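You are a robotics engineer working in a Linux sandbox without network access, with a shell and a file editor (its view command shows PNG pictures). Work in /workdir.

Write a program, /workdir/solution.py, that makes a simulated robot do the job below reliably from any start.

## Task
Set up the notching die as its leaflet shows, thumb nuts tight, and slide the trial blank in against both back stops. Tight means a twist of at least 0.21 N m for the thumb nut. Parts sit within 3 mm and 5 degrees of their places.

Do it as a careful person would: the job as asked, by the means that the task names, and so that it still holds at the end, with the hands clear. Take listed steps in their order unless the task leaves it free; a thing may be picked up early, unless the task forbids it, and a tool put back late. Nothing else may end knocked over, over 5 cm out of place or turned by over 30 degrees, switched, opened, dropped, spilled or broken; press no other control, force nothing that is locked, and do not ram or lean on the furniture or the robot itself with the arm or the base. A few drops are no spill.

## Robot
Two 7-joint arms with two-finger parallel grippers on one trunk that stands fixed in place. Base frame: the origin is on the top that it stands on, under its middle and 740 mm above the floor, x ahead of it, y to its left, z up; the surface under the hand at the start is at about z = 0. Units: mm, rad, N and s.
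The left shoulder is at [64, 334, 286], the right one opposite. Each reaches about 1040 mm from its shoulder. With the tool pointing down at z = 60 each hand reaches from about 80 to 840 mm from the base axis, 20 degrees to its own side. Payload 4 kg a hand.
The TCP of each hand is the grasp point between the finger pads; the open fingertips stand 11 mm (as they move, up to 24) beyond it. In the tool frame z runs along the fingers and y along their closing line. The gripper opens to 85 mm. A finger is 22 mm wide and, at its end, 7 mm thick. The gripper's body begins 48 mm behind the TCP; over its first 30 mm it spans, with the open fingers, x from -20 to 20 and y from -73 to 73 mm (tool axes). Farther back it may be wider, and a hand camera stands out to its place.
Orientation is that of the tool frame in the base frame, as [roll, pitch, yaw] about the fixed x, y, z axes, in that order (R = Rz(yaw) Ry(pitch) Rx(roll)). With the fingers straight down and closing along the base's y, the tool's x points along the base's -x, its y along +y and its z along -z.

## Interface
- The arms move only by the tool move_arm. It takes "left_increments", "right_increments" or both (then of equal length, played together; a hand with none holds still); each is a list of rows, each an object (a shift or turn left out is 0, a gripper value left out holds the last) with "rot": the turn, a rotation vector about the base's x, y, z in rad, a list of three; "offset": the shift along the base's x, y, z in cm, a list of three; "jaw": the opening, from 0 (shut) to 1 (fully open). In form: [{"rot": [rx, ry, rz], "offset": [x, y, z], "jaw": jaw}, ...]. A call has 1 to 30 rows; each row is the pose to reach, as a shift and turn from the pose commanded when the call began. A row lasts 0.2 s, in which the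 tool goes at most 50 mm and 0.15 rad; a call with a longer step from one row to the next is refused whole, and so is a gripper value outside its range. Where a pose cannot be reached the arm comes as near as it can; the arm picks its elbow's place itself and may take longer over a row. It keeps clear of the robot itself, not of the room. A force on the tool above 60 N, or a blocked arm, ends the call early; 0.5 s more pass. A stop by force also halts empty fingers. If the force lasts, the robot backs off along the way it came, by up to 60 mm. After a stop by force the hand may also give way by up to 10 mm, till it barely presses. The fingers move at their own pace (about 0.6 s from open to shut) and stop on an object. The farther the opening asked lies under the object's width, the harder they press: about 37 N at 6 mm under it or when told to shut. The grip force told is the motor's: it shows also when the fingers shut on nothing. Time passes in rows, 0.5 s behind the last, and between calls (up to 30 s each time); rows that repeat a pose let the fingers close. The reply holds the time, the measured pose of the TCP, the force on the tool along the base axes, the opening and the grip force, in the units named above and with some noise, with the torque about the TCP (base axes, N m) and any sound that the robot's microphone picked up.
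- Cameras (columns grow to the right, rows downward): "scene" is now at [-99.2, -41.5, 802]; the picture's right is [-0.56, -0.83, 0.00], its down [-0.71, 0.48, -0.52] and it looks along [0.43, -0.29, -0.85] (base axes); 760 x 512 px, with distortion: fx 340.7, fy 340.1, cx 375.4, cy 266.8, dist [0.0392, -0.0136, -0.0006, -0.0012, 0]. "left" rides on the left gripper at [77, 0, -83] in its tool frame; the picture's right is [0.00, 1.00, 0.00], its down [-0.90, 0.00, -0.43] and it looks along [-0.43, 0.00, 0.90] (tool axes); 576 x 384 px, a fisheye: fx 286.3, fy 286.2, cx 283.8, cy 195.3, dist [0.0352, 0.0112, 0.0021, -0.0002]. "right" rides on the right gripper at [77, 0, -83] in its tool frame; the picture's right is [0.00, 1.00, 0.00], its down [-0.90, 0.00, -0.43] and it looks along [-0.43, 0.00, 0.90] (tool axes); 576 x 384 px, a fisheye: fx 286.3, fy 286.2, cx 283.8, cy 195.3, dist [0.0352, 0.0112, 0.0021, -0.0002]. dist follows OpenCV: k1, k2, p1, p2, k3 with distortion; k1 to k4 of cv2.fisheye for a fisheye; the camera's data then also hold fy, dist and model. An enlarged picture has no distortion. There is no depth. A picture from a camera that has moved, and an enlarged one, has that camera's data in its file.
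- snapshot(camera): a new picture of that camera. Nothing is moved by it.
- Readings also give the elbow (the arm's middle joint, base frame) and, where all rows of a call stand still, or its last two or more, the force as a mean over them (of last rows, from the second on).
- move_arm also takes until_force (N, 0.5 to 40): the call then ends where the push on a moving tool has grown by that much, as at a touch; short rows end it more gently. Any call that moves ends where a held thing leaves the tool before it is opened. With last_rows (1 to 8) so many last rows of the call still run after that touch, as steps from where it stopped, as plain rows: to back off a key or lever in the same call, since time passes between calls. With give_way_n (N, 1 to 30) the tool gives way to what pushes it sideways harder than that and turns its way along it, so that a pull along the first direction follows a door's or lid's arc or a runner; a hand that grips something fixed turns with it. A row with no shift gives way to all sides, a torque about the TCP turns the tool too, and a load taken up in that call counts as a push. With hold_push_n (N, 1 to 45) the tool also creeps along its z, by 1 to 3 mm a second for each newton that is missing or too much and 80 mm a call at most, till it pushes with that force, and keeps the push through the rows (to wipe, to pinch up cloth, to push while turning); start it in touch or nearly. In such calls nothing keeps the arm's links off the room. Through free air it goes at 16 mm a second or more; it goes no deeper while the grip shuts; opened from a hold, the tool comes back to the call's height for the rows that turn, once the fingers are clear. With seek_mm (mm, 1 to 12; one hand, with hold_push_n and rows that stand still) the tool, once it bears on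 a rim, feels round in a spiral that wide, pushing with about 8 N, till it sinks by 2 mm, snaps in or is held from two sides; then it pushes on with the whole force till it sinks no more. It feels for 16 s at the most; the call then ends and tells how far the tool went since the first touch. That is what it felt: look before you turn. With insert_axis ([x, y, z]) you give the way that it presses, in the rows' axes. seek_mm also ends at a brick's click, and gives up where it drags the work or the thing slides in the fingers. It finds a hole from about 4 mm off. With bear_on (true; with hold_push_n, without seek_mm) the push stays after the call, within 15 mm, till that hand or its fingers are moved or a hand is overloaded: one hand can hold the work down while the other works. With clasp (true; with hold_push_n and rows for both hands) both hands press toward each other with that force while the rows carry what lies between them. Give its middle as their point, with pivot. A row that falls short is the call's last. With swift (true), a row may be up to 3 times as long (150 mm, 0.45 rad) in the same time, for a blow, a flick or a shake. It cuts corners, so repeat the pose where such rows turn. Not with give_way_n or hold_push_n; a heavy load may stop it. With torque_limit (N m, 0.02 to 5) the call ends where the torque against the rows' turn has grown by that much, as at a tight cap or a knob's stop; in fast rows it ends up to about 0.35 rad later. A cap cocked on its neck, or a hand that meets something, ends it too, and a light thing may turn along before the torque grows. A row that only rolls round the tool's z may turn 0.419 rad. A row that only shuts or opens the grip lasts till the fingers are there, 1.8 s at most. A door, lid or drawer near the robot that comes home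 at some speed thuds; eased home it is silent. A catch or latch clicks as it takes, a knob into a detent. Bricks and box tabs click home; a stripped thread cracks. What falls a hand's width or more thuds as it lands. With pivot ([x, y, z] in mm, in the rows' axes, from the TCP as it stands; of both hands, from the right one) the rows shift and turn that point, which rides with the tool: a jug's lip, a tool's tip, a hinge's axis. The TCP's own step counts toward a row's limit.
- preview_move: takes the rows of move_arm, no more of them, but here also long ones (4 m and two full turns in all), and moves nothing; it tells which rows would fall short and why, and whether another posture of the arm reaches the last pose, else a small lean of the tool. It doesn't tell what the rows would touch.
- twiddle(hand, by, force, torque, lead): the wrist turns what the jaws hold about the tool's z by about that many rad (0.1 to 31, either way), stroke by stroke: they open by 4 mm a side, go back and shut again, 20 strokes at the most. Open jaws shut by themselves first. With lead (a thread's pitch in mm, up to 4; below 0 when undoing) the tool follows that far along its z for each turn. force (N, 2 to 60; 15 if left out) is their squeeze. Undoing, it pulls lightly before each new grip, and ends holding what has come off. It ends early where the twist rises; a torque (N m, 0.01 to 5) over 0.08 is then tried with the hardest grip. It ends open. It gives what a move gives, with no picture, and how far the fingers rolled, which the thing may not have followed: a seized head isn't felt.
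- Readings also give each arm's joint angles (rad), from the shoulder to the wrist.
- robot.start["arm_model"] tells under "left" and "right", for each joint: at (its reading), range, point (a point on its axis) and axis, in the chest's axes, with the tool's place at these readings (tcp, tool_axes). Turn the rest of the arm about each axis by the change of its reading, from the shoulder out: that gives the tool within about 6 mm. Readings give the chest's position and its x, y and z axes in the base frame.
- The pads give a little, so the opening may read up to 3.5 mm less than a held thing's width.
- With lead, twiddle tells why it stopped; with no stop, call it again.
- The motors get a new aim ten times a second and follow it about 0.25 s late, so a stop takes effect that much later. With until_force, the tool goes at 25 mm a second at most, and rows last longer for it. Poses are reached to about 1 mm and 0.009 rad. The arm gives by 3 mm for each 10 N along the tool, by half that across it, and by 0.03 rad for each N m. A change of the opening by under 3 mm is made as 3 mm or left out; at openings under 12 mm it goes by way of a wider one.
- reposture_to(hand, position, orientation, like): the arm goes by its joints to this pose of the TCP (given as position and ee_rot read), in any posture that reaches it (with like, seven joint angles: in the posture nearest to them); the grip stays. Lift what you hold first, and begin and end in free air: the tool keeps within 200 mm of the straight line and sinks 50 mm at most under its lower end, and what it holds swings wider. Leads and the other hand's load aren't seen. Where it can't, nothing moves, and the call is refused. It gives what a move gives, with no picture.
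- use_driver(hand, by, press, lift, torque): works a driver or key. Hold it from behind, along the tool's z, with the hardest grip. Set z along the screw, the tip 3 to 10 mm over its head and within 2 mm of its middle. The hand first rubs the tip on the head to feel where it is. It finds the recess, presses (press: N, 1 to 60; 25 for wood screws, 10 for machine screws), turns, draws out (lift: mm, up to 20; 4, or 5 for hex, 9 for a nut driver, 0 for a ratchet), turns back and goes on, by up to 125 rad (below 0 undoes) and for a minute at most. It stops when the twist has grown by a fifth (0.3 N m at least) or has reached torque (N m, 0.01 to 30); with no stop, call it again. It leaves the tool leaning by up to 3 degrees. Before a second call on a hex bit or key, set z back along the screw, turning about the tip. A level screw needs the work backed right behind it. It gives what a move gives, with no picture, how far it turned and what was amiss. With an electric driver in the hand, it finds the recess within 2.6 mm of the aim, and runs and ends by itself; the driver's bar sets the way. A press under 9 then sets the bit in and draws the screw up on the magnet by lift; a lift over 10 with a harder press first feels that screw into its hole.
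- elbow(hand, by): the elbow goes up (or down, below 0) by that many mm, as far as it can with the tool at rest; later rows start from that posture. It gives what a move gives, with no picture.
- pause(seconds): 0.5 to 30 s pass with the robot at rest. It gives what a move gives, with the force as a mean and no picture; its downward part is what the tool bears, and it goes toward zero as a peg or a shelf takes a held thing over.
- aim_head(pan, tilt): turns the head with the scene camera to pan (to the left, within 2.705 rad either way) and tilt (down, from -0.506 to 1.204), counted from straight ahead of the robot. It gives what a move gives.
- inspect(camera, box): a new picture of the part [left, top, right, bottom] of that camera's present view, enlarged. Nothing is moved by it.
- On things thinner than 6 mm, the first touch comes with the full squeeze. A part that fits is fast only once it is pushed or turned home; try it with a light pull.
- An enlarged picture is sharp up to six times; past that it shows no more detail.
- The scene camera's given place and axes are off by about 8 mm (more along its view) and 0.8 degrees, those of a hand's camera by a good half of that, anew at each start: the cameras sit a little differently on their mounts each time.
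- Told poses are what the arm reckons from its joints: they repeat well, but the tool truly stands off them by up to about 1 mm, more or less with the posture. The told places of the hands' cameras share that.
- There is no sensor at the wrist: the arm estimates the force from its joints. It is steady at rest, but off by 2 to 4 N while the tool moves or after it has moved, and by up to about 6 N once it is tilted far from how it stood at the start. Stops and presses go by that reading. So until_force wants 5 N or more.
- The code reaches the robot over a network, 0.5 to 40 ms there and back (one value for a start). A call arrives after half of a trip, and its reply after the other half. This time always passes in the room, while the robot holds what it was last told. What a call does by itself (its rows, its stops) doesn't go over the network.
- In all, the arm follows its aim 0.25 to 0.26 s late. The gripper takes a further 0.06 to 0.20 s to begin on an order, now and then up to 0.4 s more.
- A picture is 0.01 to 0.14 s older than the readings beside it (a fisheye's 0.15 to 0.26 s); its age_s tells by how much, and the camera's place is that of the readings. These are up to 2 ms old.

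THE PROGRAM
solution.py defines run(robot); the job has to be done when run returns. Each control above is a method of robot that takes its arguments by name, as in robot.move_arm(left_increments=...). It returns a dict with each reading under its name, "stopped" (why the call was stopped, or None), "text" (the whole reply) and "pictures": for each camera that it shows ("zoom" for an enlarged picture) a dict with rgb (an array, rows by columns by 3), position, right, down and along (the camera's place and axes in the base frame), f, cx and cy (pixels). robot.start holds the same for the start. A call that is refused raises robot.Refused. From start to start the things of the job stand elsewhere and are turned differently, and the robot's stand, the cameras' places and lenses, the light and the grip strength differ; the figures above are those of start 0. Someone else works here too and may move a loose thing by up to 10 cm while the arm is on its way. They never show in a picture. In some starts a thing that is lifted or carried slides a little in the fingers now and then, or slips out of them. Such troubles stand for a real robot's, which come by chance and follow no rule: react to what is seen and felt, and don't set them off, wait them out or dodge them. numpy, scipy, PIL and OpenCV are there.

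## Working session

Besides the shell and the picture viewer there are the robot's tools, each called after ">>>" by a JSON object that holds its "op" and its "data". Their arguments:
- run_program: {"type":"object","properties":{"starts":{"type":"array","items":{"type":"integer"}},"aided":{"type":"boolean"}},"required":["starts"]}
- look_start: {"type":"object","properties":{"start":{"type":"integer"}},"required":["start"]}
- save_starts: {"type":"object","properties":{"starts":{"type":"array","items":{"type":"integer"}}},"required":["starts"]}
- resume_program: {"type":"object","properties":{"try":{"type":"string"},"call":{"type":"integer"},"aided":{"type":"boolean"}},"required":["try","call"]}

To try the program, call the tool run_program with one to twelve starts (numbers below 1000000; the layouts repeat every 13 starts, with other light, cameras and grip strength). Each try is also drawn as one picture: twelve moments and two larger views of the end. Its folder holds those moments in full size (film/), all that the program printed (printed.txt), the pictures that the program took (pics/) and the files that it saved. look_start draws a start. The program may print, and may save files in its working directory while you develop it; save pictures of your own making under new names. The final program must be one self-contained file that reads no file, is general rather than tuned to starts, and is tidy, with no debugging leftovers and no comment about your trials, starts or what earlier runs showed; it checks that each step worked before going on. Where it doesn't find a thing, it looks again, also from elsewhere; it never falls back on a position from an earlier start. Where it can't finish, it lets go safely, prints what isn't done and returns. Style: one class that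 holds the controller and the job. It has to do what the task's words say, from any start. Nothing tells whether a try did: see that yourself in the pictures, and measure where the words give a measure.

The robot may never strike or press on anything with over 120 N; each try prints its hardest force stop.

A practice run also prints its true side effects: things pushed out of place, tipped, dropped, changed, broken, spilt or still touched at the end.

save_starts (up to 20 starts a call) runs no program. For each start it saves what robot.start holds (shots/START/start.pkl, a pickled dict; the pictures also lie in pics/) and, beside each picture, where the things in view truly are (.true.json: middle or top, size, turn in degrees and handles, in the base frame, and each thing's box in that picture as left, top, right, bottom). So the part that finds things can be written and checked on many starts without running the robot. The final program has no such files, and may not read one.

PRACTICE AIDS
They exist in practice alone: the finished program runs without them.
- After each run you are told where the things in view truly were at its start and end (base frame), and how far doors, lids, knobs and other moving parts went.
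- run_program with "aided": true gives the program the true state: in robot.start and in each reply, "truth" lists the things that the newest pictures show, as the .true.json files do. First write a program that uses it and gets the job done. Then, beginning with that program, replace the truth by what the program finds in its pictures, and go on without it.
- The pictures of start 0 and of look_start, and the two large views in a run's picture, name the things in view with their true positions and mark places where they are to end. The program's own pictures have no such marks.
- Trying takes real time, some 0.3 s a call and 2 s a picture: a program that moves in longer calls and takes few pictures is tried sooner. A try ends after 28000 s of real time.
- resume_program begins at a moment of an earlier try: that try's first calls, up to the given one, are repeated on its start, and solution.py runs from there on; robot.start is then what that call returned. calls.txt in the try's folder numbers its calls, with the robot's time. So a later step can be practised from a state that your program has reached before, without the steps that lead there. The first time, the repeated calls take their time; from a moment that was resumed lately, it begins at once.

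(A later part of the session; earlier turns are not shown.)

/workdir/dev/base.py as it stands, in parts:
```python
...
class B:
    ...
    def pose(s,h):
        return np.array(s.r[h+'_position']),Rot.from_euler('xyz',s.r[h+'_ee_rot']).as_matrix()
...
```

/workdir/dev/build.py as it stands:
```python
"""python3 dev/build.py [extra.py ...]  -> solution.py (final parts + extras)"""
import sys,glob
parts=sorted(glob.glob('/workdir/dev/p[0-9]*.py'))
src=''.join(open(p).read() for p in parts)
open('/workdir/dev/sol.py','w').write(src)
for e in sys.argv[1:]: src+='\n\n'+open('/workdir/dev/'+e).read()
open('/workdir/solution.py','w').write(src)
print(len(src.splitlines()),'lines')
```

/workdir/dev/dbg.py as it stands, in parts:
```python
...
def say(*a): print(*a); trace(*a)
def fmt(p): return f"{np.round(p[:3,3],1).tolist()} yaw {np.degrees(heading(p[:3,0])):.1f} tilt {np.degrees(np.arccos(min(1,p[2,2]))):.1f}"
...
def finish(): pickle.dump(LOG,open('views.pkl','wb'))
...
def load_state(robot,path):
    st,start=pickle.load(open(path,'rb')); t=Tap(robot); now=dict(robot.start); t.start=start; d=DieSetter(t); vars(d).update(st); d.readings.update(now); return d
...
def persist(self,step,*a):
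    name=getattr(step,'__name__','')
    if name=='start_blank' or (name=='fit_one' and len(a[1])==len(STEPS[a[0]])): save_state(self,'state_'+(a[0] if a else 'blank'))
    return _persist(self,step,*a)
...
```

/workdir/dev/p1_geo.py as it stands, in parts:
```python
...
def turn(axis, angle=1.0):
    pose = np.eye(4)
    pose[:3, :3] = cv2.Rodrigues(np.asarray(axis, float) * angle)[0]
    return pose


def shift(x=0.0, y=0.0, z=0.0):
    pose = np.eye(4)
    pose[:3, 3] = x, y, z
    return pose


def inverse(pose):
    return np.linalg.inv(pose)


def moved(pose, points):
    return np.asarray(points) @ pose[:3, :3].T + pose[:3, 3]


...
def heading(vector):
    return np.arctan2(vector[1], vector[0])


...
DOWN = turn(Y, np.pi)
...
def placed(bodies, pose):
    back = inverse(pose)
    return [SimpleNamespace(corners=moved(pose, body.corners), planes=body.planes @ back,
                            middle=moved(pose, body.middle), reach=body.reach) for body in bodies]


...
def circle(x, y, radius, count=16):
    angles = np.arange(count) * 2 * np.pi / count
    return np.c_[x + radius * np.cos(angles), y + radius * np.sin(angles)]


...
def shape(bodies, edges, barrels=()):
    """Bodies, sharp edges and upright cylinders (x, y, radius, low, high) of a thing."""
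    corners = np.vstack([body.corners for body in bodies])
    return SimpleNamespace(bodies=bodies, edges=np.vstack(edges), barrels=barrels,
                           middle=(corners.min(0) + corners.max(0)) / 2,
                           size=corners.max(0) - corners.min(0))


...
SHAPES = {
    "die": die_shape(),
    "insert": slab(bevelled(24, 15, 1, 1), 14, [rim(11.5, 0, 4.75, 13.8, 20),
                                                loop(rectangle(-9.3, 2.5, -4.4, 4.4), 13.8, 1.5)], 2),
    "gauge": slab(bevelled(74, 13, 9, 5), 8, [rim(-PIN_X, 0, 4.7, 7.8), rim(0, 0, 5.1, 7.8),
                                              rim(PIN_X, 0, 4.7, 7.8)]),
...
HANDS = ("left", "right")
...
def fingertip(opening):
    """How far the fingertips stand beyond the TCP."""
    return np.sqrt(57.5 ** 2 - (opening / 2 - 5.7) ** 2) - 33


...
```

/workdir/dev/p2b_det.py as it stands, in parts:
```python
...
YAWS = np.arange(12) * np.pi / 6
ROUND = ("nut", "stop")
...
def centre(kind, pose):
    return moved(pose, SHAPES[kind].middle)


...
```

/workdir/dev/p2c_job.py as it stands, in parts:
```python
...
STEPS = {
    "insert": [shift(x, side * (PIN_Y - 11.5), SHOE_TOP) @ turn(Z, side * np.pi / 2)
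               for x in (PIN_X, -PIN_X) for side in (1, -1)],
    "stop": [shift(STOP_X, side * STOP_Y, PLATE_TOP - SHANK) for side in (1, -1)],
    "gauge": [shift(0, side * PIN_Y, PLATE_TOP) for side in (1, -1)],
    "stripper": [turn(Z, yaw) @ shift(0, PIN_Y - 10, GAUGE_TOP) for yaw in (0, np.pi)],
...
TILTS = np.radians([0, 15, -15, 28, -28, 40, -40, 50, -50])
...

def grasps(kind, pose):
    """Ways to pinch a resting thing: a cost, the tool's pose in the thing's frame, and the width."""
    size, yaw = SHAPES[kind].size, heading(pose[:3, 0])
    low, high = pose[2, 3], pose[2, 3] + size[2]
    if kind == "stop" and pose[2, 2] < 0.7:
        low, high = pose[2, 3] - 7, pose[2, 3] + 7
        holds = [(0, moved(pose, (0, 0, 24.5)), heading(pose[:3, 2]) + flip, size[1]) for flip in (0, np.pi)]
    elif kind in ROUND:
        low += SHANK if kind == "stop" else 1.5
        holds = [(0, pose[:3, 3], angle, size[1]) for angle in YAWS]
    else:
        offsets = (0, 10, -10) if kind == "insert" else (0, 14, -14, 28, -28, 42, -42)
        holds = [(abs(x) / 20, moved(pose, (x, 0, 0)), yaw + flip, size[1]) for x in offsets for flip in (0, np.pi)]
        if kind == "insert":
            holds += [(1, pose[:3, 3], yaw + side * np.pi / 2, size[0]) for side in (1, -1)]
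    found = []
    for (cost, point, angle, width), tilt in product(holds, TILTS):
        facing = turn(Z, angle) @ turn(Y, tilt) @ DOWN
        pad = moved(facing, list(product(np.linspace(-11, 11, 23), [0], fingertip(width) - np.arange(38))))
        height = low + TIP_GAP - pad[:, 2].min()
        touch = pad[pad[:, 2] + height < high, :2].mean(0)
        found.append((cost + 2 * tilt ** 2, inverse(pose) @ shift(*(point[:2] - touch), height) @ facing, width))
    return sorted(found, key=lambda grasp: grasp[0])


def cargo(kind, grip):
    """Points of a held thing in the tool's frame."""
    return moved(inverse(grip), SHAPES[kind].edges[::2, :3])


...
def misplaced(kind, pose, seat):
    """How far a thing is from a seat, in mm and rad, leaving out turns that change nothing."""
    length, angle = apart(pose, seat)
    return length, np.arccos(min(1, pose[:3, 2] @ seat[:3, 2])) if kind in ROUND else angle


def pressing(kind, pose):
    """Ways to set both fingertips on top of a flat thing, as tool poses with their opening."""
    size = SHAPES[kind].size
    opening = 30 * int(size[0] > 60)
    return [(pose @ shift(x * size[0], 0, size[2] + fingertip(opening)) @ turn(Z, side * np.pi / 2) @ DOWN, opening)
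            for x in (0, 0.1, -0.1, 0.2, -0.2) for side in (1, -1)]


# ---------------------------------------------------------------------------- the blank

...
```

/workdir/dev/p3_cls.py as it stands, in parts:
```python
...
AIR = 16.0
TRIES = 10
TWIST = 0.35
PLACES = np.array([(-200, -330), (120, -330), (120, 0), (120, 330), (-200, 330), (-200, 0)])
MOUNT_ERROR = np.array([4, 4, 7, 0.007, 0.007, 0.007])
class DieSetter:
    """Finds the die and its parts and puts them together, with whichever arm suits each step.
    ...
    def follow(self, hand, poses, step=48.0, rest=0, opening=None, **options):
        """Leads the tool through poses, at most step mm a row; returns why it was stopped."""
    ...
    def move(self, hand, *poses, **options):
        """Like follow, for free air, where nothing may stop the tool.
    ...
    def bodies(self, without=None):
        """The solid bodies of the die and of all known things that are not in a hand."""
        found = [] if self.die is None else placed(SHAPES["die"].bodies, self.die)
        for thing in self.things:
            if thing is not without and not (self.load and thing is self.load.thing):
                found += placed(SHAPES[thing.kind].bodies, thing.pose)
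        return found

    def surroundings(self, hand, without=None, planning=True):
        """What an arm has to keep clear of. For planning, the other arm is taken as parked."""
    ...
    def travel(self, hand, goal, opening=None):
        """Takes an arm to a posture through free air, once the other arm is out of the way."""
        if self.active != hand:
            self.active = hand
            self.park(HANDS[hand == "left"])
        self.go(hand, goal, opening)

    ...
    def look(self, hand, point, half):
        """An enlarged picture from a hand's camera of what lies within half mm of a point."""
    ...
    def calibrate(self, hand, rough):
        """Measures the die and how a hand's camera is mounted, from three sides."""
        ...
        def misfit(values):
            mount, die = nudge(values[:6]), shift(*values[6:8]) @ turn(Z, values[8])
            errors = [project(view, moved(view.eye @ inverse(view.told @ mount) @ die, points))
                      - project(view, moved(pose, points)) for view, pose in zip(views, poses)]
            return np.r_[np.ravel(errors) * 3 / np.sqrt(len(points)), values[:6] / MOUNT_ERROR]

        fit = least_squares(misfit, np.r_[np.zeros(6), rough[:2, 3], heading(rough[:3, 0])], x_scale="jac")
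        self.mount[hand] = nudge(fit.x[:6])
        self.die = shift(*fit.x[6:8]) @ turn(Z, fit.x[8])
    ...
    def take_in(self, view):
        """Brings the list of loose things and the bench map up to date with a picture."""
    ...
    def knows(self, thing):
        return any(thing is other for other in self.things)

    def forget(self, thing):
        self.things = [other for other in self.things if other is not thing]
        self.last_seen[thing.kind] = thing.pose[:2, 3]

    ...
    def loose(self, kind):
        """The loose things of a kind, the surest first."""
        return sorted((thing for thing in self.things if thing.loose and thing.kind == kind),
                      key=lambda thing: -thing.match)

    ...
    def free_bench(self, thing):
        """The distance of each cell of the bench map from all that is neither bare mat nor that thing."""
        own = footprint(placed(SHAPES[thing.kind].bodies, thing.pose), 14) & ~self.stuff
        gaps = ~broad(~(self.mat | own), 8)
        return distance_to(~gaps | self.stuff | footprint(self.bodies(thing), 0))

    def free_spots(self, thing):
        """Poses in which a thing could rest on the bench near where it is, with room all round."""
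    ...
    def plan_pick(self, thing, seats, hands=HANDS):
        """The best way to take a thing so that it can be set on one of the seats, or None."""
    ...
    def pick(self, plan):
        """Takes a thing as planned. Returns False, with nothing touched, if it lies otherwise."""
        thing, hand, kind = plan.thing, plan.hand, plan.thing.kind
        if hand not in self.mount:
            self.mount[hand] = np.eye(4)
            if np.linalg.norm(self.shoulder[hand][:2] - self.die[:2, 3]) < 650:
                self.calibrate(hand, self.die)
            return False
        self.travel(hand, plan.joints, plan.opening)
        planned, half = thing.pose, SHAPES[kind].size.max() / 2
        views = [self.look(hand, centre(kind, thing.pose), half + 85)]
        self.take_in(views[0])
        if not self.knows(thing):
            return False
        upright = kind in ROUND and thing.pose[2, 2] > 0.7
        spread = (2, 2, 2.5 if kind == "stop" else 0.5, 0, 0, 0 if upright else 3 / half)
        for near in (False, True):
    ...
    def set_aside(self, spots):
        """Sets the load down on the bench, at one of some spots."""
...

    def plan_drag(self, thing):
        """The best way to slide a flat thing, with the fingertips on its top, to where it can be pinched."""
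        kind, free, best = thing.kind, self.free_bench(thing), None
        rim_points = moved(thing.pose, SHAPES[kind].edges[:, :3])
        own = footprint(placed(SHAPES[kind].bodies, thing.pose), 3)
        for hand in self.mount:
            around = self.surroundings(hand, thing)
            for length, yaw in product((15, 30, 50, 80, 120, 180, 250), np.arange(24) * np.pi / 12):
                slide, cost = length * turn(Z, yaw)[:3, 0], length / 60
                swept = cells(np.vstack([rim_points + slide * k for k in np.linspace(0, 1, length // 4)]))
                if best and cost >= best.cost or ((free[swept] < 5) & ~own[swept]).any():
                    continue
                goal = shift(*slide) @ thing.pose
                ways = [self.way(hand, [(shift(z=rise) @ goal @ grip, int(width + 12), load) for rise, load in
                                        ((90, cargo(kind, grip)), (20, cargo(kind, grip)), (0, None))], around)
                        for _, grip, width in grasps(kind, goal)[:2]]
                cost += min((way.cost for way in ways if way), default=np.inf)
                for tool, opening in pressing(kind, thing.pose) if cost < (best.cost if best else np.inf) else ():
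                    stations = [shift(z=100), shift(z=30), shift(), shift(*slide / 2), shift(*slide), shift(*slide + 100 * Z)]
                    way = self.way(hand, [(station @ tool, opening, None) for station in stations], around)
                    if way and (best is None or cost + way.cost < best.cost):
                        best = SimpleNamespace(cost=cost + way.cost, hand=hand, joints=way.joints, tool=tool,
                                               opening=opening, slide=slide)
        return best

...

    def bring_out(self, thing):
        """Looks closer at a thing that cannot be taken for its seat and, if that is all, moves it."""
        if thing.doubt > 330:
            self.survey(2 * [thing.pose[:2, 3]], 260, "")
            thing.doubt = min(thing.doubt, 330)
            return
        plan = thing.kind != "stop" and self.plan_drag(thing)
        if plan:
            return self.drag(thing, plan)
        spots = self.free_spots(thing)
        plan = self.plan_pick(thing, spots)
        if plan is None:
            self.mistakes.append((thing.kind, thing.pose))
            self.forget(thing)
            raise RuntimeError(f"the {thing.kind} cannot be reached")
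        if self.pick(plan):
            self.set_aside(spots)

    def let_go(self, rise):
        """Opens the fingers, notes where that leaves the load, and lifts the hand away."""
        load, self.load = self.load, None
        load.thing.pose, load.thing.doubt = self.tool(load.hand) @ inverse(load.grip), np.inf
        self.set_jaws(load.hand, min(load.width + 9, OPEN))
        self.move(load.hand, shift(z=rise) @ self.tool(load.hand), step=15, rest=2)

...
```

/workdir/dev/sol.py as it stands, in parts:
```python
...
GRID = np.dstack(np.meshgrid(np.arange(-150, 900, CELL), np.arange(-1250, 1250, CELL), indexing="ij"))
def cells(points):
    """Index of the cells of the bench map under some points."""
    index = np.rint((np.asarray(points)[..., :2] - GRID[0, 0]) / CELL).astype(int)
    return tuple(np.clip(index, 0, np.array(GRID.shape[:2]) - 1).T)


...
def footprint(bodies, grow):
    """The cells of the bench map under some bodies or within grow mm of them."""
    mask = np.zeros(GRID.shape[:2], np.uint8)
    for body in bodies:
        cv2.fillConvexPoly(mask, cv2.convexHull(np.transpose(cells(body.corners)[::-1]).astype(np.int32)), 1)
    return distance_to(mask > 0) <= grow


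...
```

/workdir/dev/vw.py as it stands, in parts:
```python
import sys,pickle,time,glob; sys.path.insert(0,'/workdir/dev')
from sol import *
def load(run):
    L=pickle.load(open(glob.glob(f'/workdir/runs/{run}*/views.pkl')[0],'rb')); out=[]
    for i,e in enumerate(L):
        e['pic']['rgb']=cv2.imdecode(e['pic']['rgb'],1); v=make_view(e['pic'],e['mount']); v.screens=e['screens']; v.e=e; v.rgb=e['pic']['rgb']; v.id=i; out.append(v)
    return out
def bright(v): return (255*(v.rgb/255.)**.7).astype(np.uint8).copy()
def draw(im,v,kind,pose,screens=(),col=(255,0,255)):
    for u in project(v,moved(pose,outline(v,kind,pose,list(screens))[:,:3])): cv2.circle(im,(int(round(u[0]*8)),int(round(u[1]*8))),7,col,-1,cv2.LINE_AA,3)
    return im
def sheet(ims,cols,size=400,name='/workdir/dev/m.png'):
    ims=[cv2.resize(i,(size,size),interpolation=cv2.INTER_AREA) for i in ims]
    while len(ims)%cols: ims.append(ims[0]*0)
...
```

```bash
cd /workdir/runs; grep -v "^#\|view" 014_start1/trace.txt | cut -c1-200 | head -90; grep -n "left the tool" -B3 -A3 014_start1/trace.txt | cut -c1-260 | head -40
```

```text
>> calibrate left 
<< calibrate ('[330.9, 170.5, 0.0] yaw 0.1 tilt 0.0', [-1.3, 1.5, 0.9, -2.0, -0.9, 5.2])
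STATE state_insert after call 32
>> find insert
<< find [([159.0, 206.0, 0.0], 0.99), ([442.0, -166.0, 0.0], 0.99), ([292.0, 549.0, 0.0], 0.97), ([430.0, 5.0, 0.0], 0.91)]
>> pick insert [441.6, -165.9, 0.0] yaw 43.5 tilt 0.0 left cost 1.48 tilt 0
<< pick True
>> put 
>> check_seat insert [388.3, 266.6, 50.2] yaw 90.2 tilt 0.1 left 
<< check_seat [57.3, 94.7, 49.3] yaw 90.3 tilt 0.4
>> find insert
<< find [([159.0, 206.0, 0.0], 0.99), ([292.0, 549.0, 0.0], 0.97), ([430.0, 5.0, 0.0], 0.91)]
>> pick insert [158.8, 205.5, 0.0] yaw -98.4 tilt 0.0 left cost 2.45 tilt 28
<< pick True
>> put 
>> check_seat insert [274.1, 77.4, 49.9] yaw -90.2 tilt 0.1 left 
<< check_seat [-56.6, -94.8, 49.1] yaw -90.0 tilt 1.0
>> find insert
<< find [([292.0, 549.0, 0.0], 0.97), ([430.0, 5.0, 0.0], 0.91)]
>> pick insert [430.0, 4.8, 0.0] yaw 39.5 tilt 0.0 left cost 2.90 tilt 15
<< pick True
>> put 
>> check_seat insert [273.2, 265.5, 50.2] yaw 90.4 tilt 0.1 left 
<< check_seat [-56.8, 95.2, 48.9] yaw 90.4 tilt 0.2
>> find insert
<< find [([292.0, 549.0, 0.0], 0.97)]
>> pick insert [292.4, 549.0, 0.0] yaw 16.7 tilt 0.0 left cost 3.55 tilt 15
<< pick True
>> put 
>> check_seat insert [387.9, 77.3, 49.8] yaw -89.7 tilt 0.0 left 
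<< check_seat [57.1, -94.7, 49.5] yaw -89.8 tilt 0.3
STATE state_stop after call 119
>> find stop
<< find [([149.0, -209.0, 0.0], 1.0), ([173.0, -42.0, 0.0], 0.99), ([236.0, 679.0, 0.0], 0.68)]
>> pick stop [173.3, -41.6, 0.0] yaw 0.0 tilt 0.0 left cost 1.63 tilt 0
<< pick False
>> find stop
<< find [([149.0, -209.0, 0.0], 1.0), ([173.0, -43.0, 3.0], 0.99), ([236.0, 679.0, 0.0], 0.68)]
>> pick stop [173.3, -43.2, 3.4] yaw 0.0 tilt 0.0 left cost 1.60 tilt 0
<< pick True
>> put 
>> check_seat stop [396.7, 131.3, 50.2] yaw 89.7 tilt 0.1 left 
<< check_seat [67.0, -39.7, 50.9] yaw 90.0 tilt 0.2
>> find stop
<< find [([149.0, -209.0, 0.0], 1.0), ([236.0, 679.0, 0.0], 0.68)]
>> pick stop [149.0, -209.3, 0.0] yaw 0.0 tilt 0.0 left cost 1.68 tilt 0
<< pick True
>> put 
>> check_seat stop [396.9, 210.5, 50.2] yaw 29.9 tilt 0.1 left 
<< check_seat [67.1, 40.0, 50.5] yaw 30.0 tilt 0.2
STATE state_gauge after call 163
>> find gauge
<< find [([565.0, 535.0, 0.0], 1.0), ([88.0, -141.0, 0.0], 0.93)]
>> pick gauge [565.2, 534.6, 0.0] yaw 77.1 tilt 0.0 left cost 0.33 tilt 0
<< FAIL pick the left hand did not get through: stopped in row 4 (left hand): the held thing left the tool; the commanded pose is now the measured one
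>> recover
>> find gauge
<< find [([88.0, -141.0, 0.0], 0.93)]
>> pick gauge [88.5, -141.0, 0.0] yaw 164.6 tilt 0.0 left cost 0.39 tilt 0
<< pick True
>> put 
>> check_seat gauge [330.3, 63.7, 62.8] yaw -179.8 tilt 0.2 left 
<< check_seat [0.2, -107.0, 62.9] yaw -180.0 tilt 0.3
>> find gauge
<< find [([564.0, 534.0, 0.0], 1.0)]
>> pick gauge [564.4, 533.5, 0.0] yaw 76.8 tilt 0.0 left cost 0.34 tilt 0
<< pick True
>> put 
>> check_seat gauge [330.5, 277.3, 63.1] yaw -0.1 tilt 0.2 left 
<< check_seat [0.2, 106.6, 62.9] yaw -0.1 tilt 0.1
STATE state_stripper after call 224
>> find stripper
<< find [([182.0, 56.0, 0.0], 1.0), ([422.0, 422.0, 0.0], 1.0)]
>> pick stripper [422.5, 421.7, 0.0] yaw -58.0 tilt 0.0 left cost 1.32 tilt 0
<< pick True
>> put 
>> check_seat stripper [329.6, 73.9, 70.8] yaw 179.9 tilt 0.1 left 
<< check_seat [0.3, -96.9, 71.0] yaw -179.7 tilt 0.3
>> find stripper
<< find [([182.0, 56.0, 0.0], 1.0)]
>> pick stripper [181.9, 56.3, 0.0] yaw -64.7 tilt 0.0 left cost 2.63 tilt 0
<< pick True
>> put 
>> check_seat stripper [330.6, 266.5, 71.0] yaw -0.1 tilt 0.0 left 
<< check_seat [0.2, 96.5, 71.4] yaw 0.3 tilt 0.3
STATE state_nut after call 268
>> find nut
<< find [([329.0, -45.0, 0.0], 0.95), ([276.0, -70.0, 0.0], 0.9)]
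>> pick nut [328.8, -44.6, 0.0] yaw 0.0 tilt 0.0 left cost 0.08 tilt 0
<< pick True
270-#171 t=340.3 move_arm l n=7 p=[565.2, 533.7, 24.5] F=[-1.4, -0.4, -1.3] o=44.6 q=[-0.37, 0.87, 0.02, 1.48, -0.02, 0.78, -0.94]   
271-#172 t=341.5 move_arm l n=1 p=[565.3, 533.8, 24.8] F=[-0.9, -1.1, -1.2] o=26.1 q=[-0.38, 0.87, 0.02, 1.48, -0.03, 0.78, -0.94]   
272-#173 t=343.0 move_arm l n=5 p=[565.7, 533.5, 44.8] F=[-1.9, -0.6, -2.5] o=26.1 q=[-0.36, 0.84, 0.03, 1.47, -0.02, 0.84, -0.95]   
273:#174 t=344.4 move_arm l n=4 p=[564.2, 533.4, 130.9] F=[-0.1, -0.9, -0.1] o=0.0 q=[-0.36, 0.71, 0.04, 1.41, -0.03, 1.02, -0.94] stopped in row 4 (left hand): the held thing left the tool; the commanded pose is now the measured one  
274:<< FAIL pick the left hand did not get through: stopped in row 4 (left hand): the held thing left the tool; the commanded pose is now the measured one
275->> recover
276-#175 t=347.3 move_arm l n=8 p=[564.1, 533.3, 191.1] F=[-1.1, -0.4, -0.1] o=0.0 q=[-0.36, 0.64, 0.05, 1.32, -0.03, 1.17, -0.94]   
277->> find gauge
--
438-#278 t=506.6 move_arm l n=4 p=[328.6, -45.9, 132.4] F=[-2.5, -1.2, 0.2] o=27.1 q=[0.92, 0.56, -0.04, 1.71, 0.03, 0.88, 0.08]   
439-<< pick True
440->> put 
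441:#279 t=508.8 reposture_to l n=0 p=[332.5, 52.6, 172.7] F=[-2.3, -0.5, 0.0] o=0.0 q=[0.78, 0.35, -0.01, 1.91, 0.0, 0.88, -0.22] stopped (left hand): the held thing left the tool; the commanded pose is now the measured one  
442:<< FAIL put the left arm did not get through: stopped (left hand): the held thing left the tool; the commanded pose is now the measured one
443->> recover
444->> find nut
445-<< find [([276.0, -71.0, 0.0], 0.95)]
```

View /workdir/runs/014_start1/film.png

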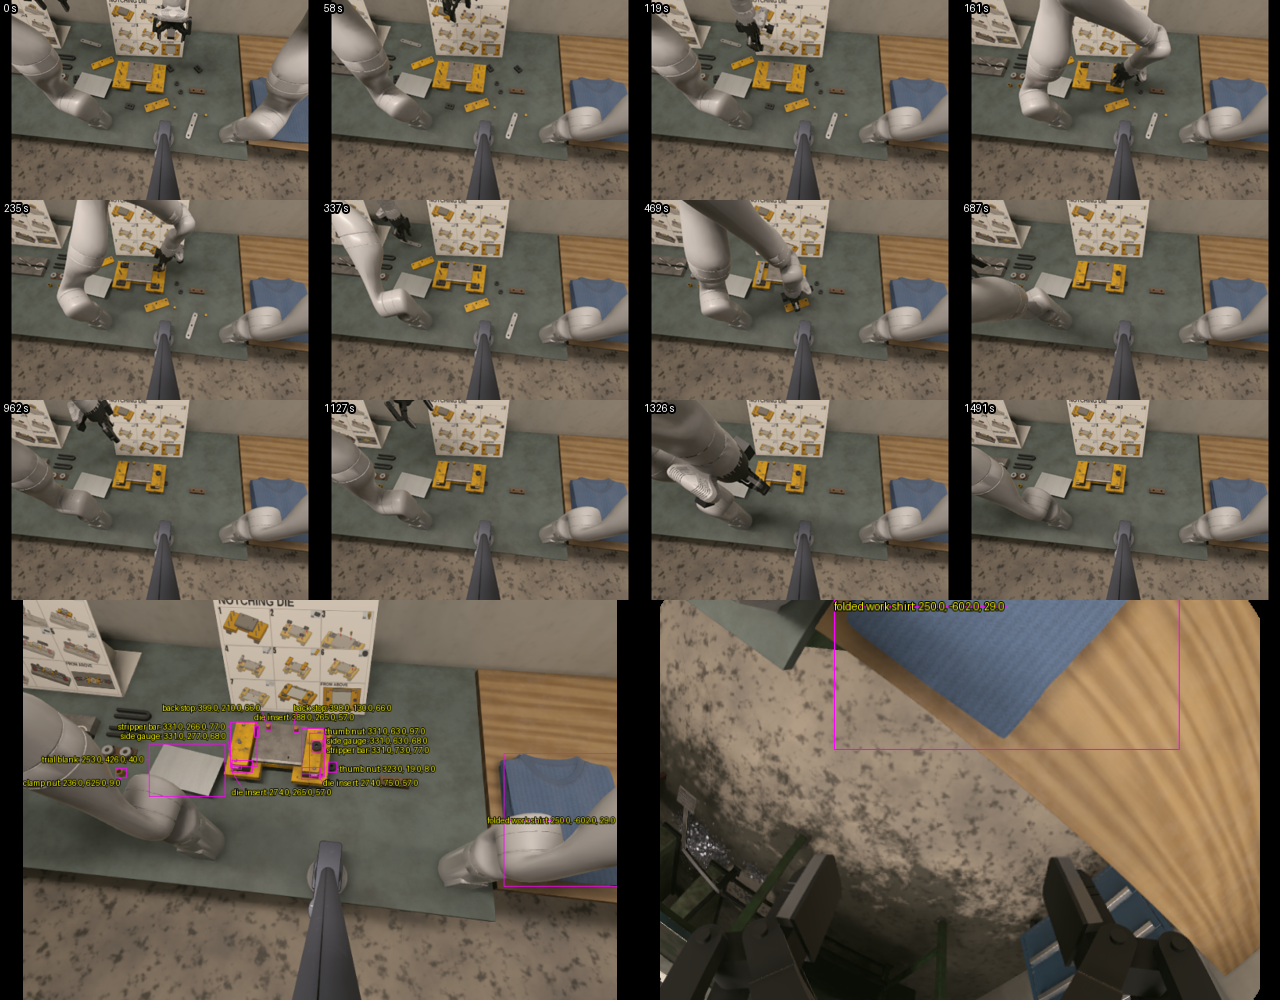

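```bash
cd /workdir/runs; grep -v "^#\|view" 014_start8/trace.txt | cut -c1-150 | grep -v "check_seat\|>> find\|>> put" | sed -n 1,48p; grep -n "REFUSED" -B4 -A3 014_start8/trace.txt | cut -c1-200; cd ../dev; cat > st.py <<'E'
from vw import *
class R: pass
def state(run,name):
    st,start=pickle.load(open(glob.glob(f'/workdir/runs/{run}*/state_{name}.pkl')[0],'rb'))
    r=R(); r.start=start; d=DieSetter(r); vars(d).update(st); return d
def mapimg(d,y0=None):
    im=np.zeros(GRID.shape[:2]+(3,),np.uint8); im[d.mat]=(60,120,60); im[d.barriers[1][0]==0]=(90,60,160); im[d.barriers[2][0]<=-10]=(160,160,220); im[d.stuff]=(255,80,0)
    im[footprint(d.bodies(),0)]=(230,230,0)
    for h in HANDS: cv2.circle(im,tuple(int(k) for k in cells(d.shoulder[h])[::-1]),24,(255,255,255),1)
    c=cells(d.die[:3,3])[1]; return np.ascontiguousarray(im[:,max(0,c-340):c+400][::-1,::-1])
E
python3 - <<'E'
from st import *
ims=[mapimg(state('014_start8','gauge')),mapimg(state('014_start11','insert'))]
cv2.imwrite('m.png',np.hstack(ims)[...,::-1])
E
```

```text
>> calibrate left 
<< calibrate ('[332.2, 169.8, 0.0] yaw 0.0 tilt 0.0', [0.9, 2.2, -2.1, -5.7, 1.5, -1.1])
STATE state_insert after call 33
<< find [([378.0, -282.0, 0.0], 0.99), ([173.0, 231.0, 0.0], 0.99), ([110.0, -4.0, 0.0], 0.98), ([301.0, 370.0, 0.0], 0.95)]
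>> pick insert [378.4, -281.5, 0.0] yaw 57.2 tilt 0.0 left cost 1.43 tilt 0
<< pick True
<< find [([173.0, 231.0, 0.0], 0.99), ([110.0, -4.0, 0.0], 0.98), ([301.0, 370.0, 0.0], 0.95)]
>> pick insert [109.6, -3.6, 0.0] yaw 158.1 tilt 0.0 left cost 2.44 tilt 28
<< pick True
<< find [([173.0, 231.0, 0.0], 0.99), ([301.0, 370.0, 0.0], 0.95)]
>> pick insert [173.4, 231.3, 0.0] yaw 2.4 tilt 0.0 left cost 2.91 tilt 28
<< pick True
REFUSED reposture_to it found no way there; nothing moved
<< FAIL put reposture_to was refused: it found no way there; nothing moved
>> recover
>> set_aside 
<< find [([352.0, -34.0, -1.0], 1.0), ([301.0, 370.0, 0.0], 0.95)]
>> pick insert [352.0, -33.5, -0.8] yaw -89.6 tilt 0.2 left cost 1.63 tilt 0
<< pick True
<< find [([301.0, 370.0, 0.0], 0.95)]
>> pick insert [300.8, 369.9, 0.0] yaw 166.4 tilt 0.0 left cost 4.07 tilt 15
<< pick True
STATE state_stop after call 144
<< find [([331.0, -148.0, 0.0], 1.0), ([266.0, -62.0, 7.0], 0.91), ([226.0, 676.0, 5.0], 0.65), ([226.0, 617.0, 5.0], 0.63)]
>> pick stop [330.8, -147.7, 0.0] yaw 0.0 tilt 0.0 left cost 1.67 tilt 0
<< pick False
<< find [([329.0, -149.0, 3.0], 1.0), ([266.0, -62.0, 7.0], 0.91), ([226.0, 676.0, 5.0], 0.65), ([226.0, 617.0, 5.0], 0.63)]
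>> pick stop [328.7, -148.7, 3.1] yaw 0.0 tilt 0.0 left cost 1.60 tilt 0
<< pick True
<< find [([266.0, -62.0, 7.0], 0.91), ([226.0, 676.0, 5.0], 0.65), ([226.0, 617.0, 5.0], 0.63)]
>> pick stop [265.7, -61.5, 7.0] yaw 25.9 tilt 90.0 left cost 4.34 tilt 40
<< pick True
STATE state_gauge after call 198
<< find [([441.0, 175.0, 0.0], 1.0), ([106.0, -176.0, 0.0], 1.0)]
>> pick gauge [106.2, -176.4, 0.0] yaw 18.4 tilt 0.0 left cost 0.33 tilt 0
<< pick True
<< find [([441.0, 175.0, 0.0], 1.0)]
>> bring_out gauge [441.3, 174.8, 0.0] yaw 74.4 tilt 0.0
<< find [([441.0, 173.0, 0.0], 1.0)]
>> bring_out gauge [441.0, 173.1, 0.0] yaw 74.1 tilt 0.0
<< FAIL bring_out the gauge cannot be reached
>> recover
<< FAIL find no gauge was found
>> recover
<< find [([442.0, 174.0, 0.0], 0.98)]
>> bring_out gauge [441.8, 174.4, 0.0] yaw 74.8 tilt 0.0
<< find [([441.0, 174.0, 0.0], 1.0)]
>> bring_out gauge [441.5, 173.5, 0.0] yaw 74.4 tilt 0.0
131-#88 t=194.7 move_arm l n=5 p=[177.1, 231.6, 47.4] F=[-1.9, 1.5, -1.6] o=29.9 q=[-0.07, 0.69, -0.56, 2.4, 0.23, 0.58, 2.43]   
132-#89 t=196.0 move_arm l n=4 p=[218.7, 233.9, 122.8] F=[-2.2, 1.0, -1.0] o=29.9 q=[-0.22, 0.51, -0.67, 2.22, 0.1, 0.96, 2.57]   
133-<< pick True
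134->> put 
135:REFUSED reposture_to it found no way there; nothing moved
136-<< FAIL put reposture_to was refused: it found no way there; nothing moved
137->> recover
138-#91 t=199.1 move_arm l n=8 p=[219.9, 233.4, 183.2] F=[-0.4, 1.8, -2.0] o=29.9 q=[-0.3, 0.36, -0.74, 2.13, 0.01, 1.18, 2.63]   
```

View /workdir/dev/m.png

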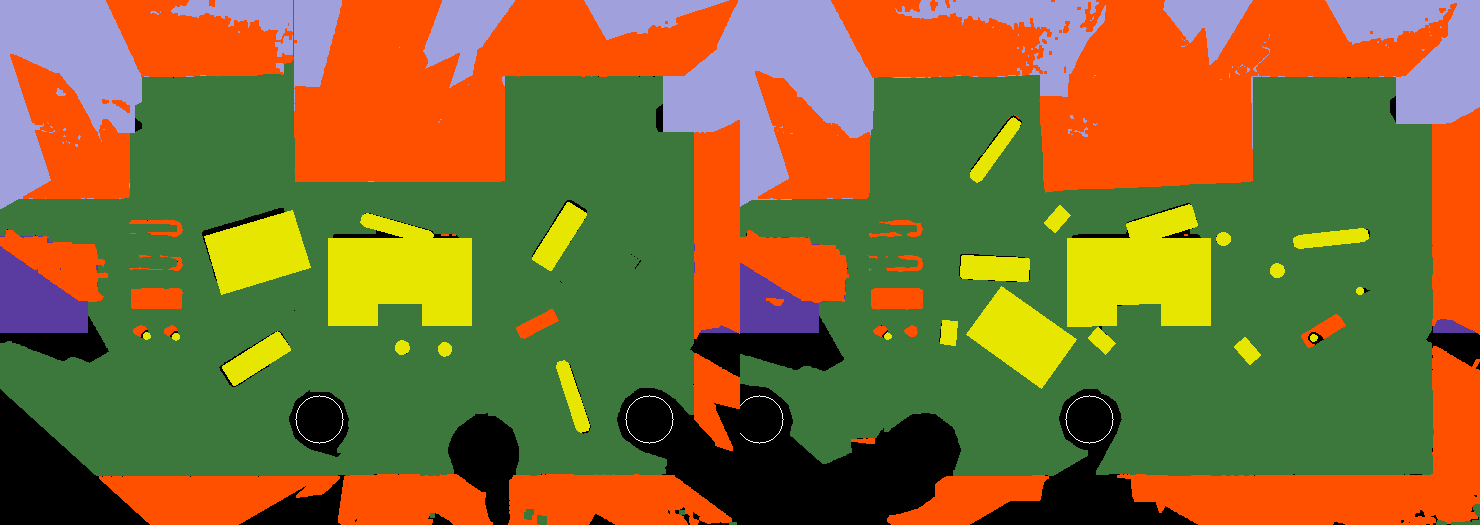

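```bash
cd /workdir/dev; cat > ed.py <<'E'
class F:
    def __init__(s,p): s.p='/workdir/dev/'+p; s.s=open(s.p).read()
    def rep(s,old,new):
        assert s.s.count(old)==1,(s.s.count(old),old)
        s.s=s.s.replace(old,new); return s
    def between(s,a,b,new):
        i=s.s.index(a); j=s.s.index(b,i) if b else len(s.s)
        s.s=s.s[:i]+new+s.s[j:]; return s
    def save(s): open(s.p,'w').write(s.s)
E
python3 - <<'E'
from ed import F
f=F('p2c_job.py')
f.between('def pressing(','# ---------------------------------------------------------------------------- the blank','''def pressings(kind, pose):
    """Ways to set the fingertips on top of a resting thing: a cost, the tool's pose and its opening."""
    size, found = SHAPES[kind].size, []
    top = moved(pose, SHAPES[kind].bodies[-1].corners)[:, 2].max()
    middle = moved(pose, SHAPES[kind].bodies[-1].middle)
    long, frame = size[0] > 60, shift(*middle[:2], top) @ turn(Z, heading(pose[:3, 0]))
    spots = product((0, 0.15, -0.15, 0.3, -0.3), (0, 0.25, -0.25)) if kind not in ROUND else [(0, 0)]
    for (x, y), yaw, tilt in product(spots, YAWS, TILTS[[0, 3, 4, 7, 8]] * 0.9):
        opening = 30 * int(long and abs(np.sin(yaw)) > 0.99)
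        tip = shift(-11 * np.sign(tilt), 0, -fingertip(opening))
        tool = frame @ shift(x * size[0], y * size[1]) @ turn(Z, yaw) @ turn(Y, tilt) @ DOWN @ tip
        found.append((3 * abs(x) + 2 * abs(y) + abs(tilt) + 0.6 * (long and not opening), tool, opening))
    return sorted(found, key=lambda pressing: pressing[0])


''').save()
f=F('p3_cls.py')
f.between('    def plan_drag(','    def bring_out(','''    def slides(self, thing):
        """Paths of one or two legs on which a thing can slide over free bench, the shortest first."""
        edge = moved(thing.pose, SHAPES[thing.kind].edges[:, :3])
        blocked = (self.free_bench(thing) < 5) & ~footprint(placed(SHAPES[thing.kind].bodies, thing.pose), 4)

        def reach(start, direction, lengths):
            steps = np.arange(0, lengths[-1] + 5, 4.0)
            hits = blocked[cells(edge + start + steps[:, None, None] * direction)].any(0)
            return [start + length * direction for length in lengths if not hits[steps < length + 4].any()]

        directions = np.c_[circle(0, 0, 1, 24), np.zeros(24)]
        corners = [end for direction in directions[::2] for end in reach(0, direction, (22, 44))]
        paths = [[end] for direction in directions for end in reach(0, direction, (12, 22, 34, 50, 75, 110, 160, 220))]
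        paths += [[corner, end] for corner, direction in product(corners, directions)
                  for end in reach(corner, direction, (60, 110, 170, 230))]
        return sorted(((np.linalg.norm(np.diff([0 * X] + path, axis=0), axis=1).sum() / 90 + 0.3 * len(path), path)
                       for path in paths), key=lambda slide: slide[0])

    def plan_drag(self, thing):
        """The best way to slide a thing, with the fingertips on its top, to where it can be pinched."""
        kind, around, presses, best = thing.kind, {hand: self.surroundings(hand, thing) for hand in HANDS}, [], None
        for (cost, tool, opening), hand in product(pressings(kind, thing.pose), HANDS):
            stations = [(shift(z=20) @ tool @ shift(z=-80), opening, None), (shift(z=12) @ tool, opening, None),
                        (tool, opening, None)]
            way = len(presses) < 40 and self.way(hand, stations, around[hand])
            if way:
                presses.append((cost + way.cost + 1.2 * (hand not in self.mount), hand, stations, way.joints))
        presses = sorted(presses, key=lambda press: press[0])[:12]
        pinching = {}
        for cost, path in self.slides(thing) if presses else ():
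            if best and cost + presses[0][0] > best.cost:
                break
            goal = tuple((path[-1] / 6).round())
            if goal not in pinching:
                pinching[goal] = self.pinching_cost(kind, shift(*path[-1]) @ thing.pose, around)
            for effort, hand, stations, joints in presses:
                total = cost + effort + pinching[goal]
                if total >= (best.cost if best else np.inf):
                    break
                (hover, opening, _), _, (tool, _, _) = stations
                points = [point for a, b in zip([0 * X] + path, path) for point in np.linspace(a, b, 6)[1:]]
                along = [(shift(*point) @ tool, opening, None) for point in points]
                if self.way(hand, stations + along + [(shift(*path[-1]) @ hover, opening, None)], around[hand]):
                    best = SimpleNamespace(cost=total, hand=hand, joints=joints, tool=tool, opening=opening, path=path)
        return best

    def pinching_cost(self, kind, pose, around):
        """How hard it would be to take a thing from straight above if it lay in some pose."""
        costs = [np.inf]
        for (_, grip, width), hand in product(grasps(kind, pose, TILTS[:1])[:4], self.mount):
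            way = self.way(hand, [(shift(z=rise) @ pose @ grip, int(width + 18), cargo(kind, grip) if rise else None)
                                  for rise in (100, 20, 0)], around[hand])
            costs += [1.5 * way.cost] if way else []
        return min(costs)

    def drag(self, thing, plan):
        hand, planned = plan.hand, thing.pose
        self.travel(hand, plan.joints, plan.opening)
        hover = self.tool(hand)
        self.take_in(self.look(hand, centre(thing.kind, planned), 160))
        if not self.knows(thing) or misplaced(thing.kind, thing.pose, planned)[0] > 6:
            return
        self.move(hand, shift(z=12) @ plan.tool, step=20)
        stopped = self.follow(hand, [shift(z=-6) @ plan.tool], step=3, until_force=6)
        start = self.tool(hand)
        if stopped:
            self.follow(hand, 6 * [start] + [shift(*point) @ start for point in plan.path], rest=1,
                        step=3 + np.linalg.norm(plan.path[-1]) / 50, hold_push_n=DRAG_FORCE, insert_axis=[0, 0, -1])
        slid = shift(*(self.tool(hand) - start)[:2, 3])
        self.follow(hand, [shift(z=15) @ self.tool(hand)], step=5)
        thing.pose, thing.doubt = slid @ planned, np.inf
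        self.move(hand, slid @ hover, step=20, rest=2)
        self.take_in(self.look(hand, centre(thing.kind, thing.pose), 160))

''')
f.rep('plan = thing.kind != "stop" and self.plan_drag(thing)','plan = (thing.kind != "stop" or thing.pose[2, 2] < 0.7) and self.plan_drag(thing)')
f.rep("TRIES = 10\n","TRIES = 10\nDRAG_FORCE = 28\n")
f.save()
f=F('p2c_job.py'); f.rep('def grasps(kind, pose):','def grasps(kind, pose, tilts=TILTS):').rep('product(holds, TILTS)','product(holds, tilts)').save()
E
python3 build.py; cat > t15.py <<'E'
from st import *
def show(d,th):
    t=time.time(); p=d.plan_drag(th)
    print(th.kind,fmt(th.pose),'->',p and (p.hand,round(float(p.cost),2),np.round(p.path).tolist(),'tilt',round(np.degrees(np.arccos(-p.tool[2,2].clip(-1,1)))),p.opening,np.round(inverse(th.pose)@p.tool)[:3,3]),round(time.time()-t,1),'s',flush=True)
    if p:
        old=th.pose; th.pose=shift(*p.path[-1])@old; t=time.time(); q=d.plan_pick(th,[d.die@s for s in STEPS[th.kind]]); print('   then',q and round(float(q.cost),2),round(time.time()-t,1)); th.pose=old
def near(d,kind,xy): return min(d.loose(kind),key=lambda t:np.linalg.norm(t.pose[:2,3]-xy))
if sys.argv[1]=='a':
    d=state('014_start8','gauge'); th=near(d,'gauge',(441,175)); show(d,th)
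    th.pose=shift(489,174)@turn(Z,np.radians(100)); print(d.plan_pick(th,[d.die@s for s in STEPS['gauge']]) is not None); show(d,th)
    d=state('014_start1','nut'); th=near(d,'nut',(329,-45)); th.pose=shift(323,19); show(d,th)
else:
    d=state('014_start11','insert'); show(d,near(d,'insert',(216,-355))); show(d,near(d,'stripper',(449,-475)))
E
(python3 t15.py a > a.txt 2>&1 &  python3 t15.py b > b.txt 2>&1; wait); cat a.txt b.txt
```

```text
1797 lines
gauge [441.3, 174.8, 0.0] yaw 74.4 tilt 0.0 -> ('left', 4.61, [[38.0, -22.0, 0.0], [-6.0, -186.0, 0.0]], 'tilt', 0, 0, array([22., -6., 32.])) 21.0 s
   then 0.41 0.6
False
gauge [489.0, 174.0, 0.0] yaw 100.0 tilt 0.0 -> ('left', 3.88, [[-0.0, -22.0, 0.0], [-0.0, -252.0, 0.0]], 'tilt', 0, 30, array([ 0.,  0., 32.])) 8.8 s
   then 0.52 0.8
nut [323.0, 19.0, 0.0] yaw 0.0 tilt 0.0 -> ('left', 1.17, [[-6.0, -21.0, 0.0]], 'tilt', 25, 0, array([  0., -20.,  32.])) 2.6 s
   then 0.09 1.1
insert [217.5, -354.7, 0.0] yaw -133.1 tilt 0.0 -> None 2.5 s
stripper [448.8, -474.2, 0.0] yaw -72.4 tilt 0.0 -> ('right', 5.13, [[11.0, -19.0, 0.0], [71.0, -241.0, 0.0]], 'tilt', 0, 30, array([20.,  0., 34.])) 5.0 s
   then 0.56 0.5
```

```bash
cd /workdir/dev; cat > t16.py <<'E'
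from st import *
def near(d,kind,xy): return min(d.loose(kind),key=lambda t:np.linalg.norm(t.pose[:2,3]-xy))
d=state('014_start11','insert'); th=near(d,'insert',(216,-355))
sl=d.slides(th); print(len(sl),[np.round(p[-1][:2]).tolist() for c,p in sl[:12]])
for hand in HANDS:
    ar=d.surroundings(hand,th); n=0
    for cost,tool,op in pressings('insert',th.pose):
        st=[(shift(z=20)@tool@shift(z=-80),op,None),(shift(z=12)@tool,op,None),(tool,op,None)]
        w=d.way(hand,st,ar)
        if w and n<6: n+=1; print(hand,round(cost,2),round(w.cost,2),np.round(tool[:3,2],2),np.round(tool[:3,3]))
E
python3 t16.py
```

```text
274 [[-6.0, 10.0], [-8.0, 8.0], [-10.0, 6.0], [-12.0, 3.0], [-12.0, 0.0], [-12.0, -3.0], [-10.0, -6.0], [-8.0, -8.0], [-6.0, -10.0], [-3.0, -12.0], [-11.0, 19.0], [-16.0, 16.0]]
left 0.0 0.55 [-0. -0. -1.] [ 218. -355.   38.]
left 0.0 0.19 [-0. -0. -1.] [ 218. -355.   38.]
left 0.0 1.02 [ 0. -0. -1.] [ 218. -355.   38.]
left 0.0 0.75 [ 0. -0. -1.] [ 218. -355.   38.]
left 0.0 0.76 [ 0.  0. -1.] [ 218. -355.   38.]
left 0.0 0.55 [ 0.  0. -1.] [ 218. -355.   38.]
right 0.79 1.01 [ 0.16  0.69 -0.71] [ 212. -379.   23.]
right 0.79 0.92 [ 0.16  0.69 -0.71] [ 212. -379.   23.]
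right 1.24 0.41 [ 0.16  0.69 -0.71] [ 207. -384.   23.]
right 1.24 0.84 [ 0.16  0.69 -0.71] [ 207. -384.   23.]
right 1.24 2.19 [ 0.16  0.69 -0.71] [ 217. -374.   23.]
right 1.24 2.11 [ 0.16  0.69 -0.71] [ 217. -374.   23.]
```

```bash
cd /workdir/dev; python3 - <<'E'
from ed import F
f=F('p3_cls.py')
f.between('    def pinching_cost(','    def drag(','''    def pinching_cost(self, kind, pose, around):
        """How hard it would be to take a thing if it lay in some pose."""
        for tilt, hand in product(TILTS[[0, 3, 4]], sorted(HANDS, key=lambda hand: hand not in self.mount)):
            for cost, grip, width in grasps(kind, pose, [tilt])[:2]:
                way = self.way(hand, [(shift(z=rise) @ pose @ grip, int(width + 18), cargo(kind, grip) if rise else None)
                                      for rise in (100, 20, 0)], around[hand])
                if way:
                    return 2 * cost + 1.5 * way.cost + 1.2 * (hand not in self.mount)
        return np.inf

''')
f.between('        plan = (thing.kind != "stop" or','    def let_go(','''        spots = self.free_spots(thing)
        plan = self.plan_pick(thing, spots)
        if plan:
            return self.pick(plan) and self.set_aside(spots)
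        plan = (thing.kind != "stop" or thing.pose[2, 2] < 0.7) and self.plan_drag(thing)
        if plan:
            return self.drag(thing, plan)
        self.mistakes.append((thing.kind, thing.pose))
        self.forget(thing)
        raise RuntimeError(f"the {thing.kind} cannot be reached")

''')
f.rep('''            self.mount[hand] = np.eye(4)
            if np.linalg.norm(self.shoulder[hand][:2] - self.die[:2, 3]) < 650:
                self.calibrate(hand, self.die)
            return False
''','''            self.mount[hand] = np.eye(4)
            self.calibrate(hand, self.die)
            return False
''')
f.rep('''            return np.r_[np.ravel(errors) * 3 / np.sqrt(len(points)), values[:6] / MOUNT_ERROR]

        fit = least_squares(misfit, np.r_[np.zeros(6), rough[:2, 3], heading(rough[:3, 0])], x_scale="jac")
''','''            kept = (values[6:] - first[6:]) * (30, 30, 9000) * (self.die is not None)
            return np.r_[np.ravel(errors) * 3 / np.sqrt(len(points)), values[:6] / MOUNT_ERROR, kept]

        known = rough if self.die is None else self.die
        first = np.r_[np.zeros(6), known[:2, 3], heading(known[:3, 0])]
        fit = least_squares(misfit, first, x_scale="jac")
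''')
f.save()
E
python3 build.py; python3 t15.py b; cat > x6.py <<'E'
def run(robot):
    d=load_state(robot,'/workdir/runs/014_start8/state_gauge.pkl')
    try:
        d.undone=d.undone
        for kind in ('gauge','stripper','nut'):
            seats=[d.die@s for s in STEPS[kind]]
            while seats: d.persist(d.fit_one,kind,seats)
        d.persist(d.start_blank); d.persist(d.push_blank)
    except Exception: say(traceback.format_exc())
    finish()
E
python3 build.py dbg.py x6.py
```

```text
1799 lines
insert [217.5, -354.7, 0.0] yaw -133.1 tilt 0.0 -> ('left', 3.53, [[-29.0, 17.0, 0.0]], 'tilt', 0, 0, array([ 0.,  0., 38.])) 6.9 s
   then 4.21 1.5
stripper [448.8, -474.2, 0.0] yaw -72.4 tilt 0.0 -> ('right', 5.13, [[11.0, -19.0, 0.0], [71.0, -241.0, 0.0]], 'tilt', 0, 30, array([20.,  0., 34.])) 6.8 s
   then 0.56 0.5
1879 lines
```

>>> {"op": "resume_program", "data": {"try": "014_start8", "call": 198, "aided": true}}

```text
start 8: the program ran to its end; ended at 1236 s after 348 calls; force stops 0; side effects: none; picture: runs/015_start8/film.png
truly, at the start (base frame, mm): die insert middle [171.0, 232.0, 7.0], turned 2.0 degrees; die insert middle [300.0, 370.0, 7.0], turned 166.0 degrees; die insert middle [108.0, -3.0, 7.0], turned 158.0 degrees; die insert middle [378.0, -282.0, 7.0], turned 57.0 degrees; back stop middle [278.0, -54.0, 7.0], turned -64.0 degrees; side gauge middle [441.0, 175.0, 4.0], turned -16.0 degrees; stripper bar middle [181.0, 457.0, 5.0], turned -148.0 degrees; back stop middle [330.0, -147.0, 15.0], turned 53.0 degrees; side gauge middle [105.0, -176.0, 4.0], turned 108.0 degrees; stripper bar middle [426.0, -149.0, 5.0], turned 58.0 degrees; trial blank middle [394.0, 456.0, 40.0], turned -73.0 degrees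; thumb nut middle [203.0, 165.0, 8.0], turned 77.0 degrees; thumb nut middle [199.0, 80.0, 8.0], turned 30.0 degrees; stop holder middle [250.0, -104.0, 9.0], turned -63.0 degrees; die leaflet middle [630.0, 170.0, 133.0], turned -90.0 degrees; blank stand middle [408.0, 460.0, 20.0], turned -73.0 degrees
truly, at the end (base frame, mm): die insert middle [388.0, 75.0, 57.0], turned -90.0 degrees; die insert middle [274.0, 265.0, 57.0], turned 90.0 degrees; die insert middle [388.0, 265.0, 57.0], turned 90.0 degrees; die insert middle [274.0, 75.0, 57.0], turned -90.0 degrees; back stop middle [398.0, 211.0, 66.0], turned -41.0 degrees; side gauge middle [331.0, 277.0, 68.0], turned 90.0 degrees; stripper bar middle [330.0, 73.0, 77.0], turned -90.0 degrees; back stop middle [399.0, 130.0, 66.0], turned 173.0 degrees; side gauge middle [331.0, 63.0, 68.0], turned -90.0 degrees; stripper bar middle [331.0, 267.0, 77.0], turned 90.0 degrees; trial blank middle [269.0, 171.0, 65.0], turned -93.0 degrees; thumb nut middle [331.0, 277.0, 97.0], turned 167.0 degrees; thumb nut middle [331.0, 64.0, 97.0], turned 180.0 degrees; stop holder middle [250.0, -104.0, 9.0], turned -63.0 degrees; folded work shirt middle [250.0, -602.0, 29.0], turned -89.0 degrees; folded work shirt middle [257.0, -599.0, 9.0], turned -91.0 degrees
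Trying again, since the left arm finds no free way.
Trying again, since the left arm finds no free way.
Trying again, since reposture_to was refused: it found no way there; nothing moved.
Trying again, since the left arm finds no free way.
Trying again, since the left arm finds no free way.
Trying again, since the left arm finds no free way.
Trying again, since no hand can get behind the blank.
Trying again, since no hand can get behind the blank.
Trying again, since no hand can get behind the blank.
Trying again, since no hand can get behind the blank.
Trying again, since no hand can get behind the blank.
Trying again, since no hand can get behind the blank.
Trying again, since no hand can get behind the blank.
Trying again, since no hand can get behind the blank.
Trying again, since no hand can get behind the blank.
Trying again, since no hand can get behind the blank.
Traceback (most recent call last):
  File "solution.py", line 1877, in run
    d.persist(d.start_blank); d.persist(d.push_blank)
                              ~~~~~~~~~^^^^^^^^^^^^^^
  File "solution.py", line 1861, in persist
    return _persist(self,step,*a)
  File "solution.py", line 1765, in persist
    raise RuntimeError("it did not work in many tries")
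RuntimeError: it did not work in many tries
```

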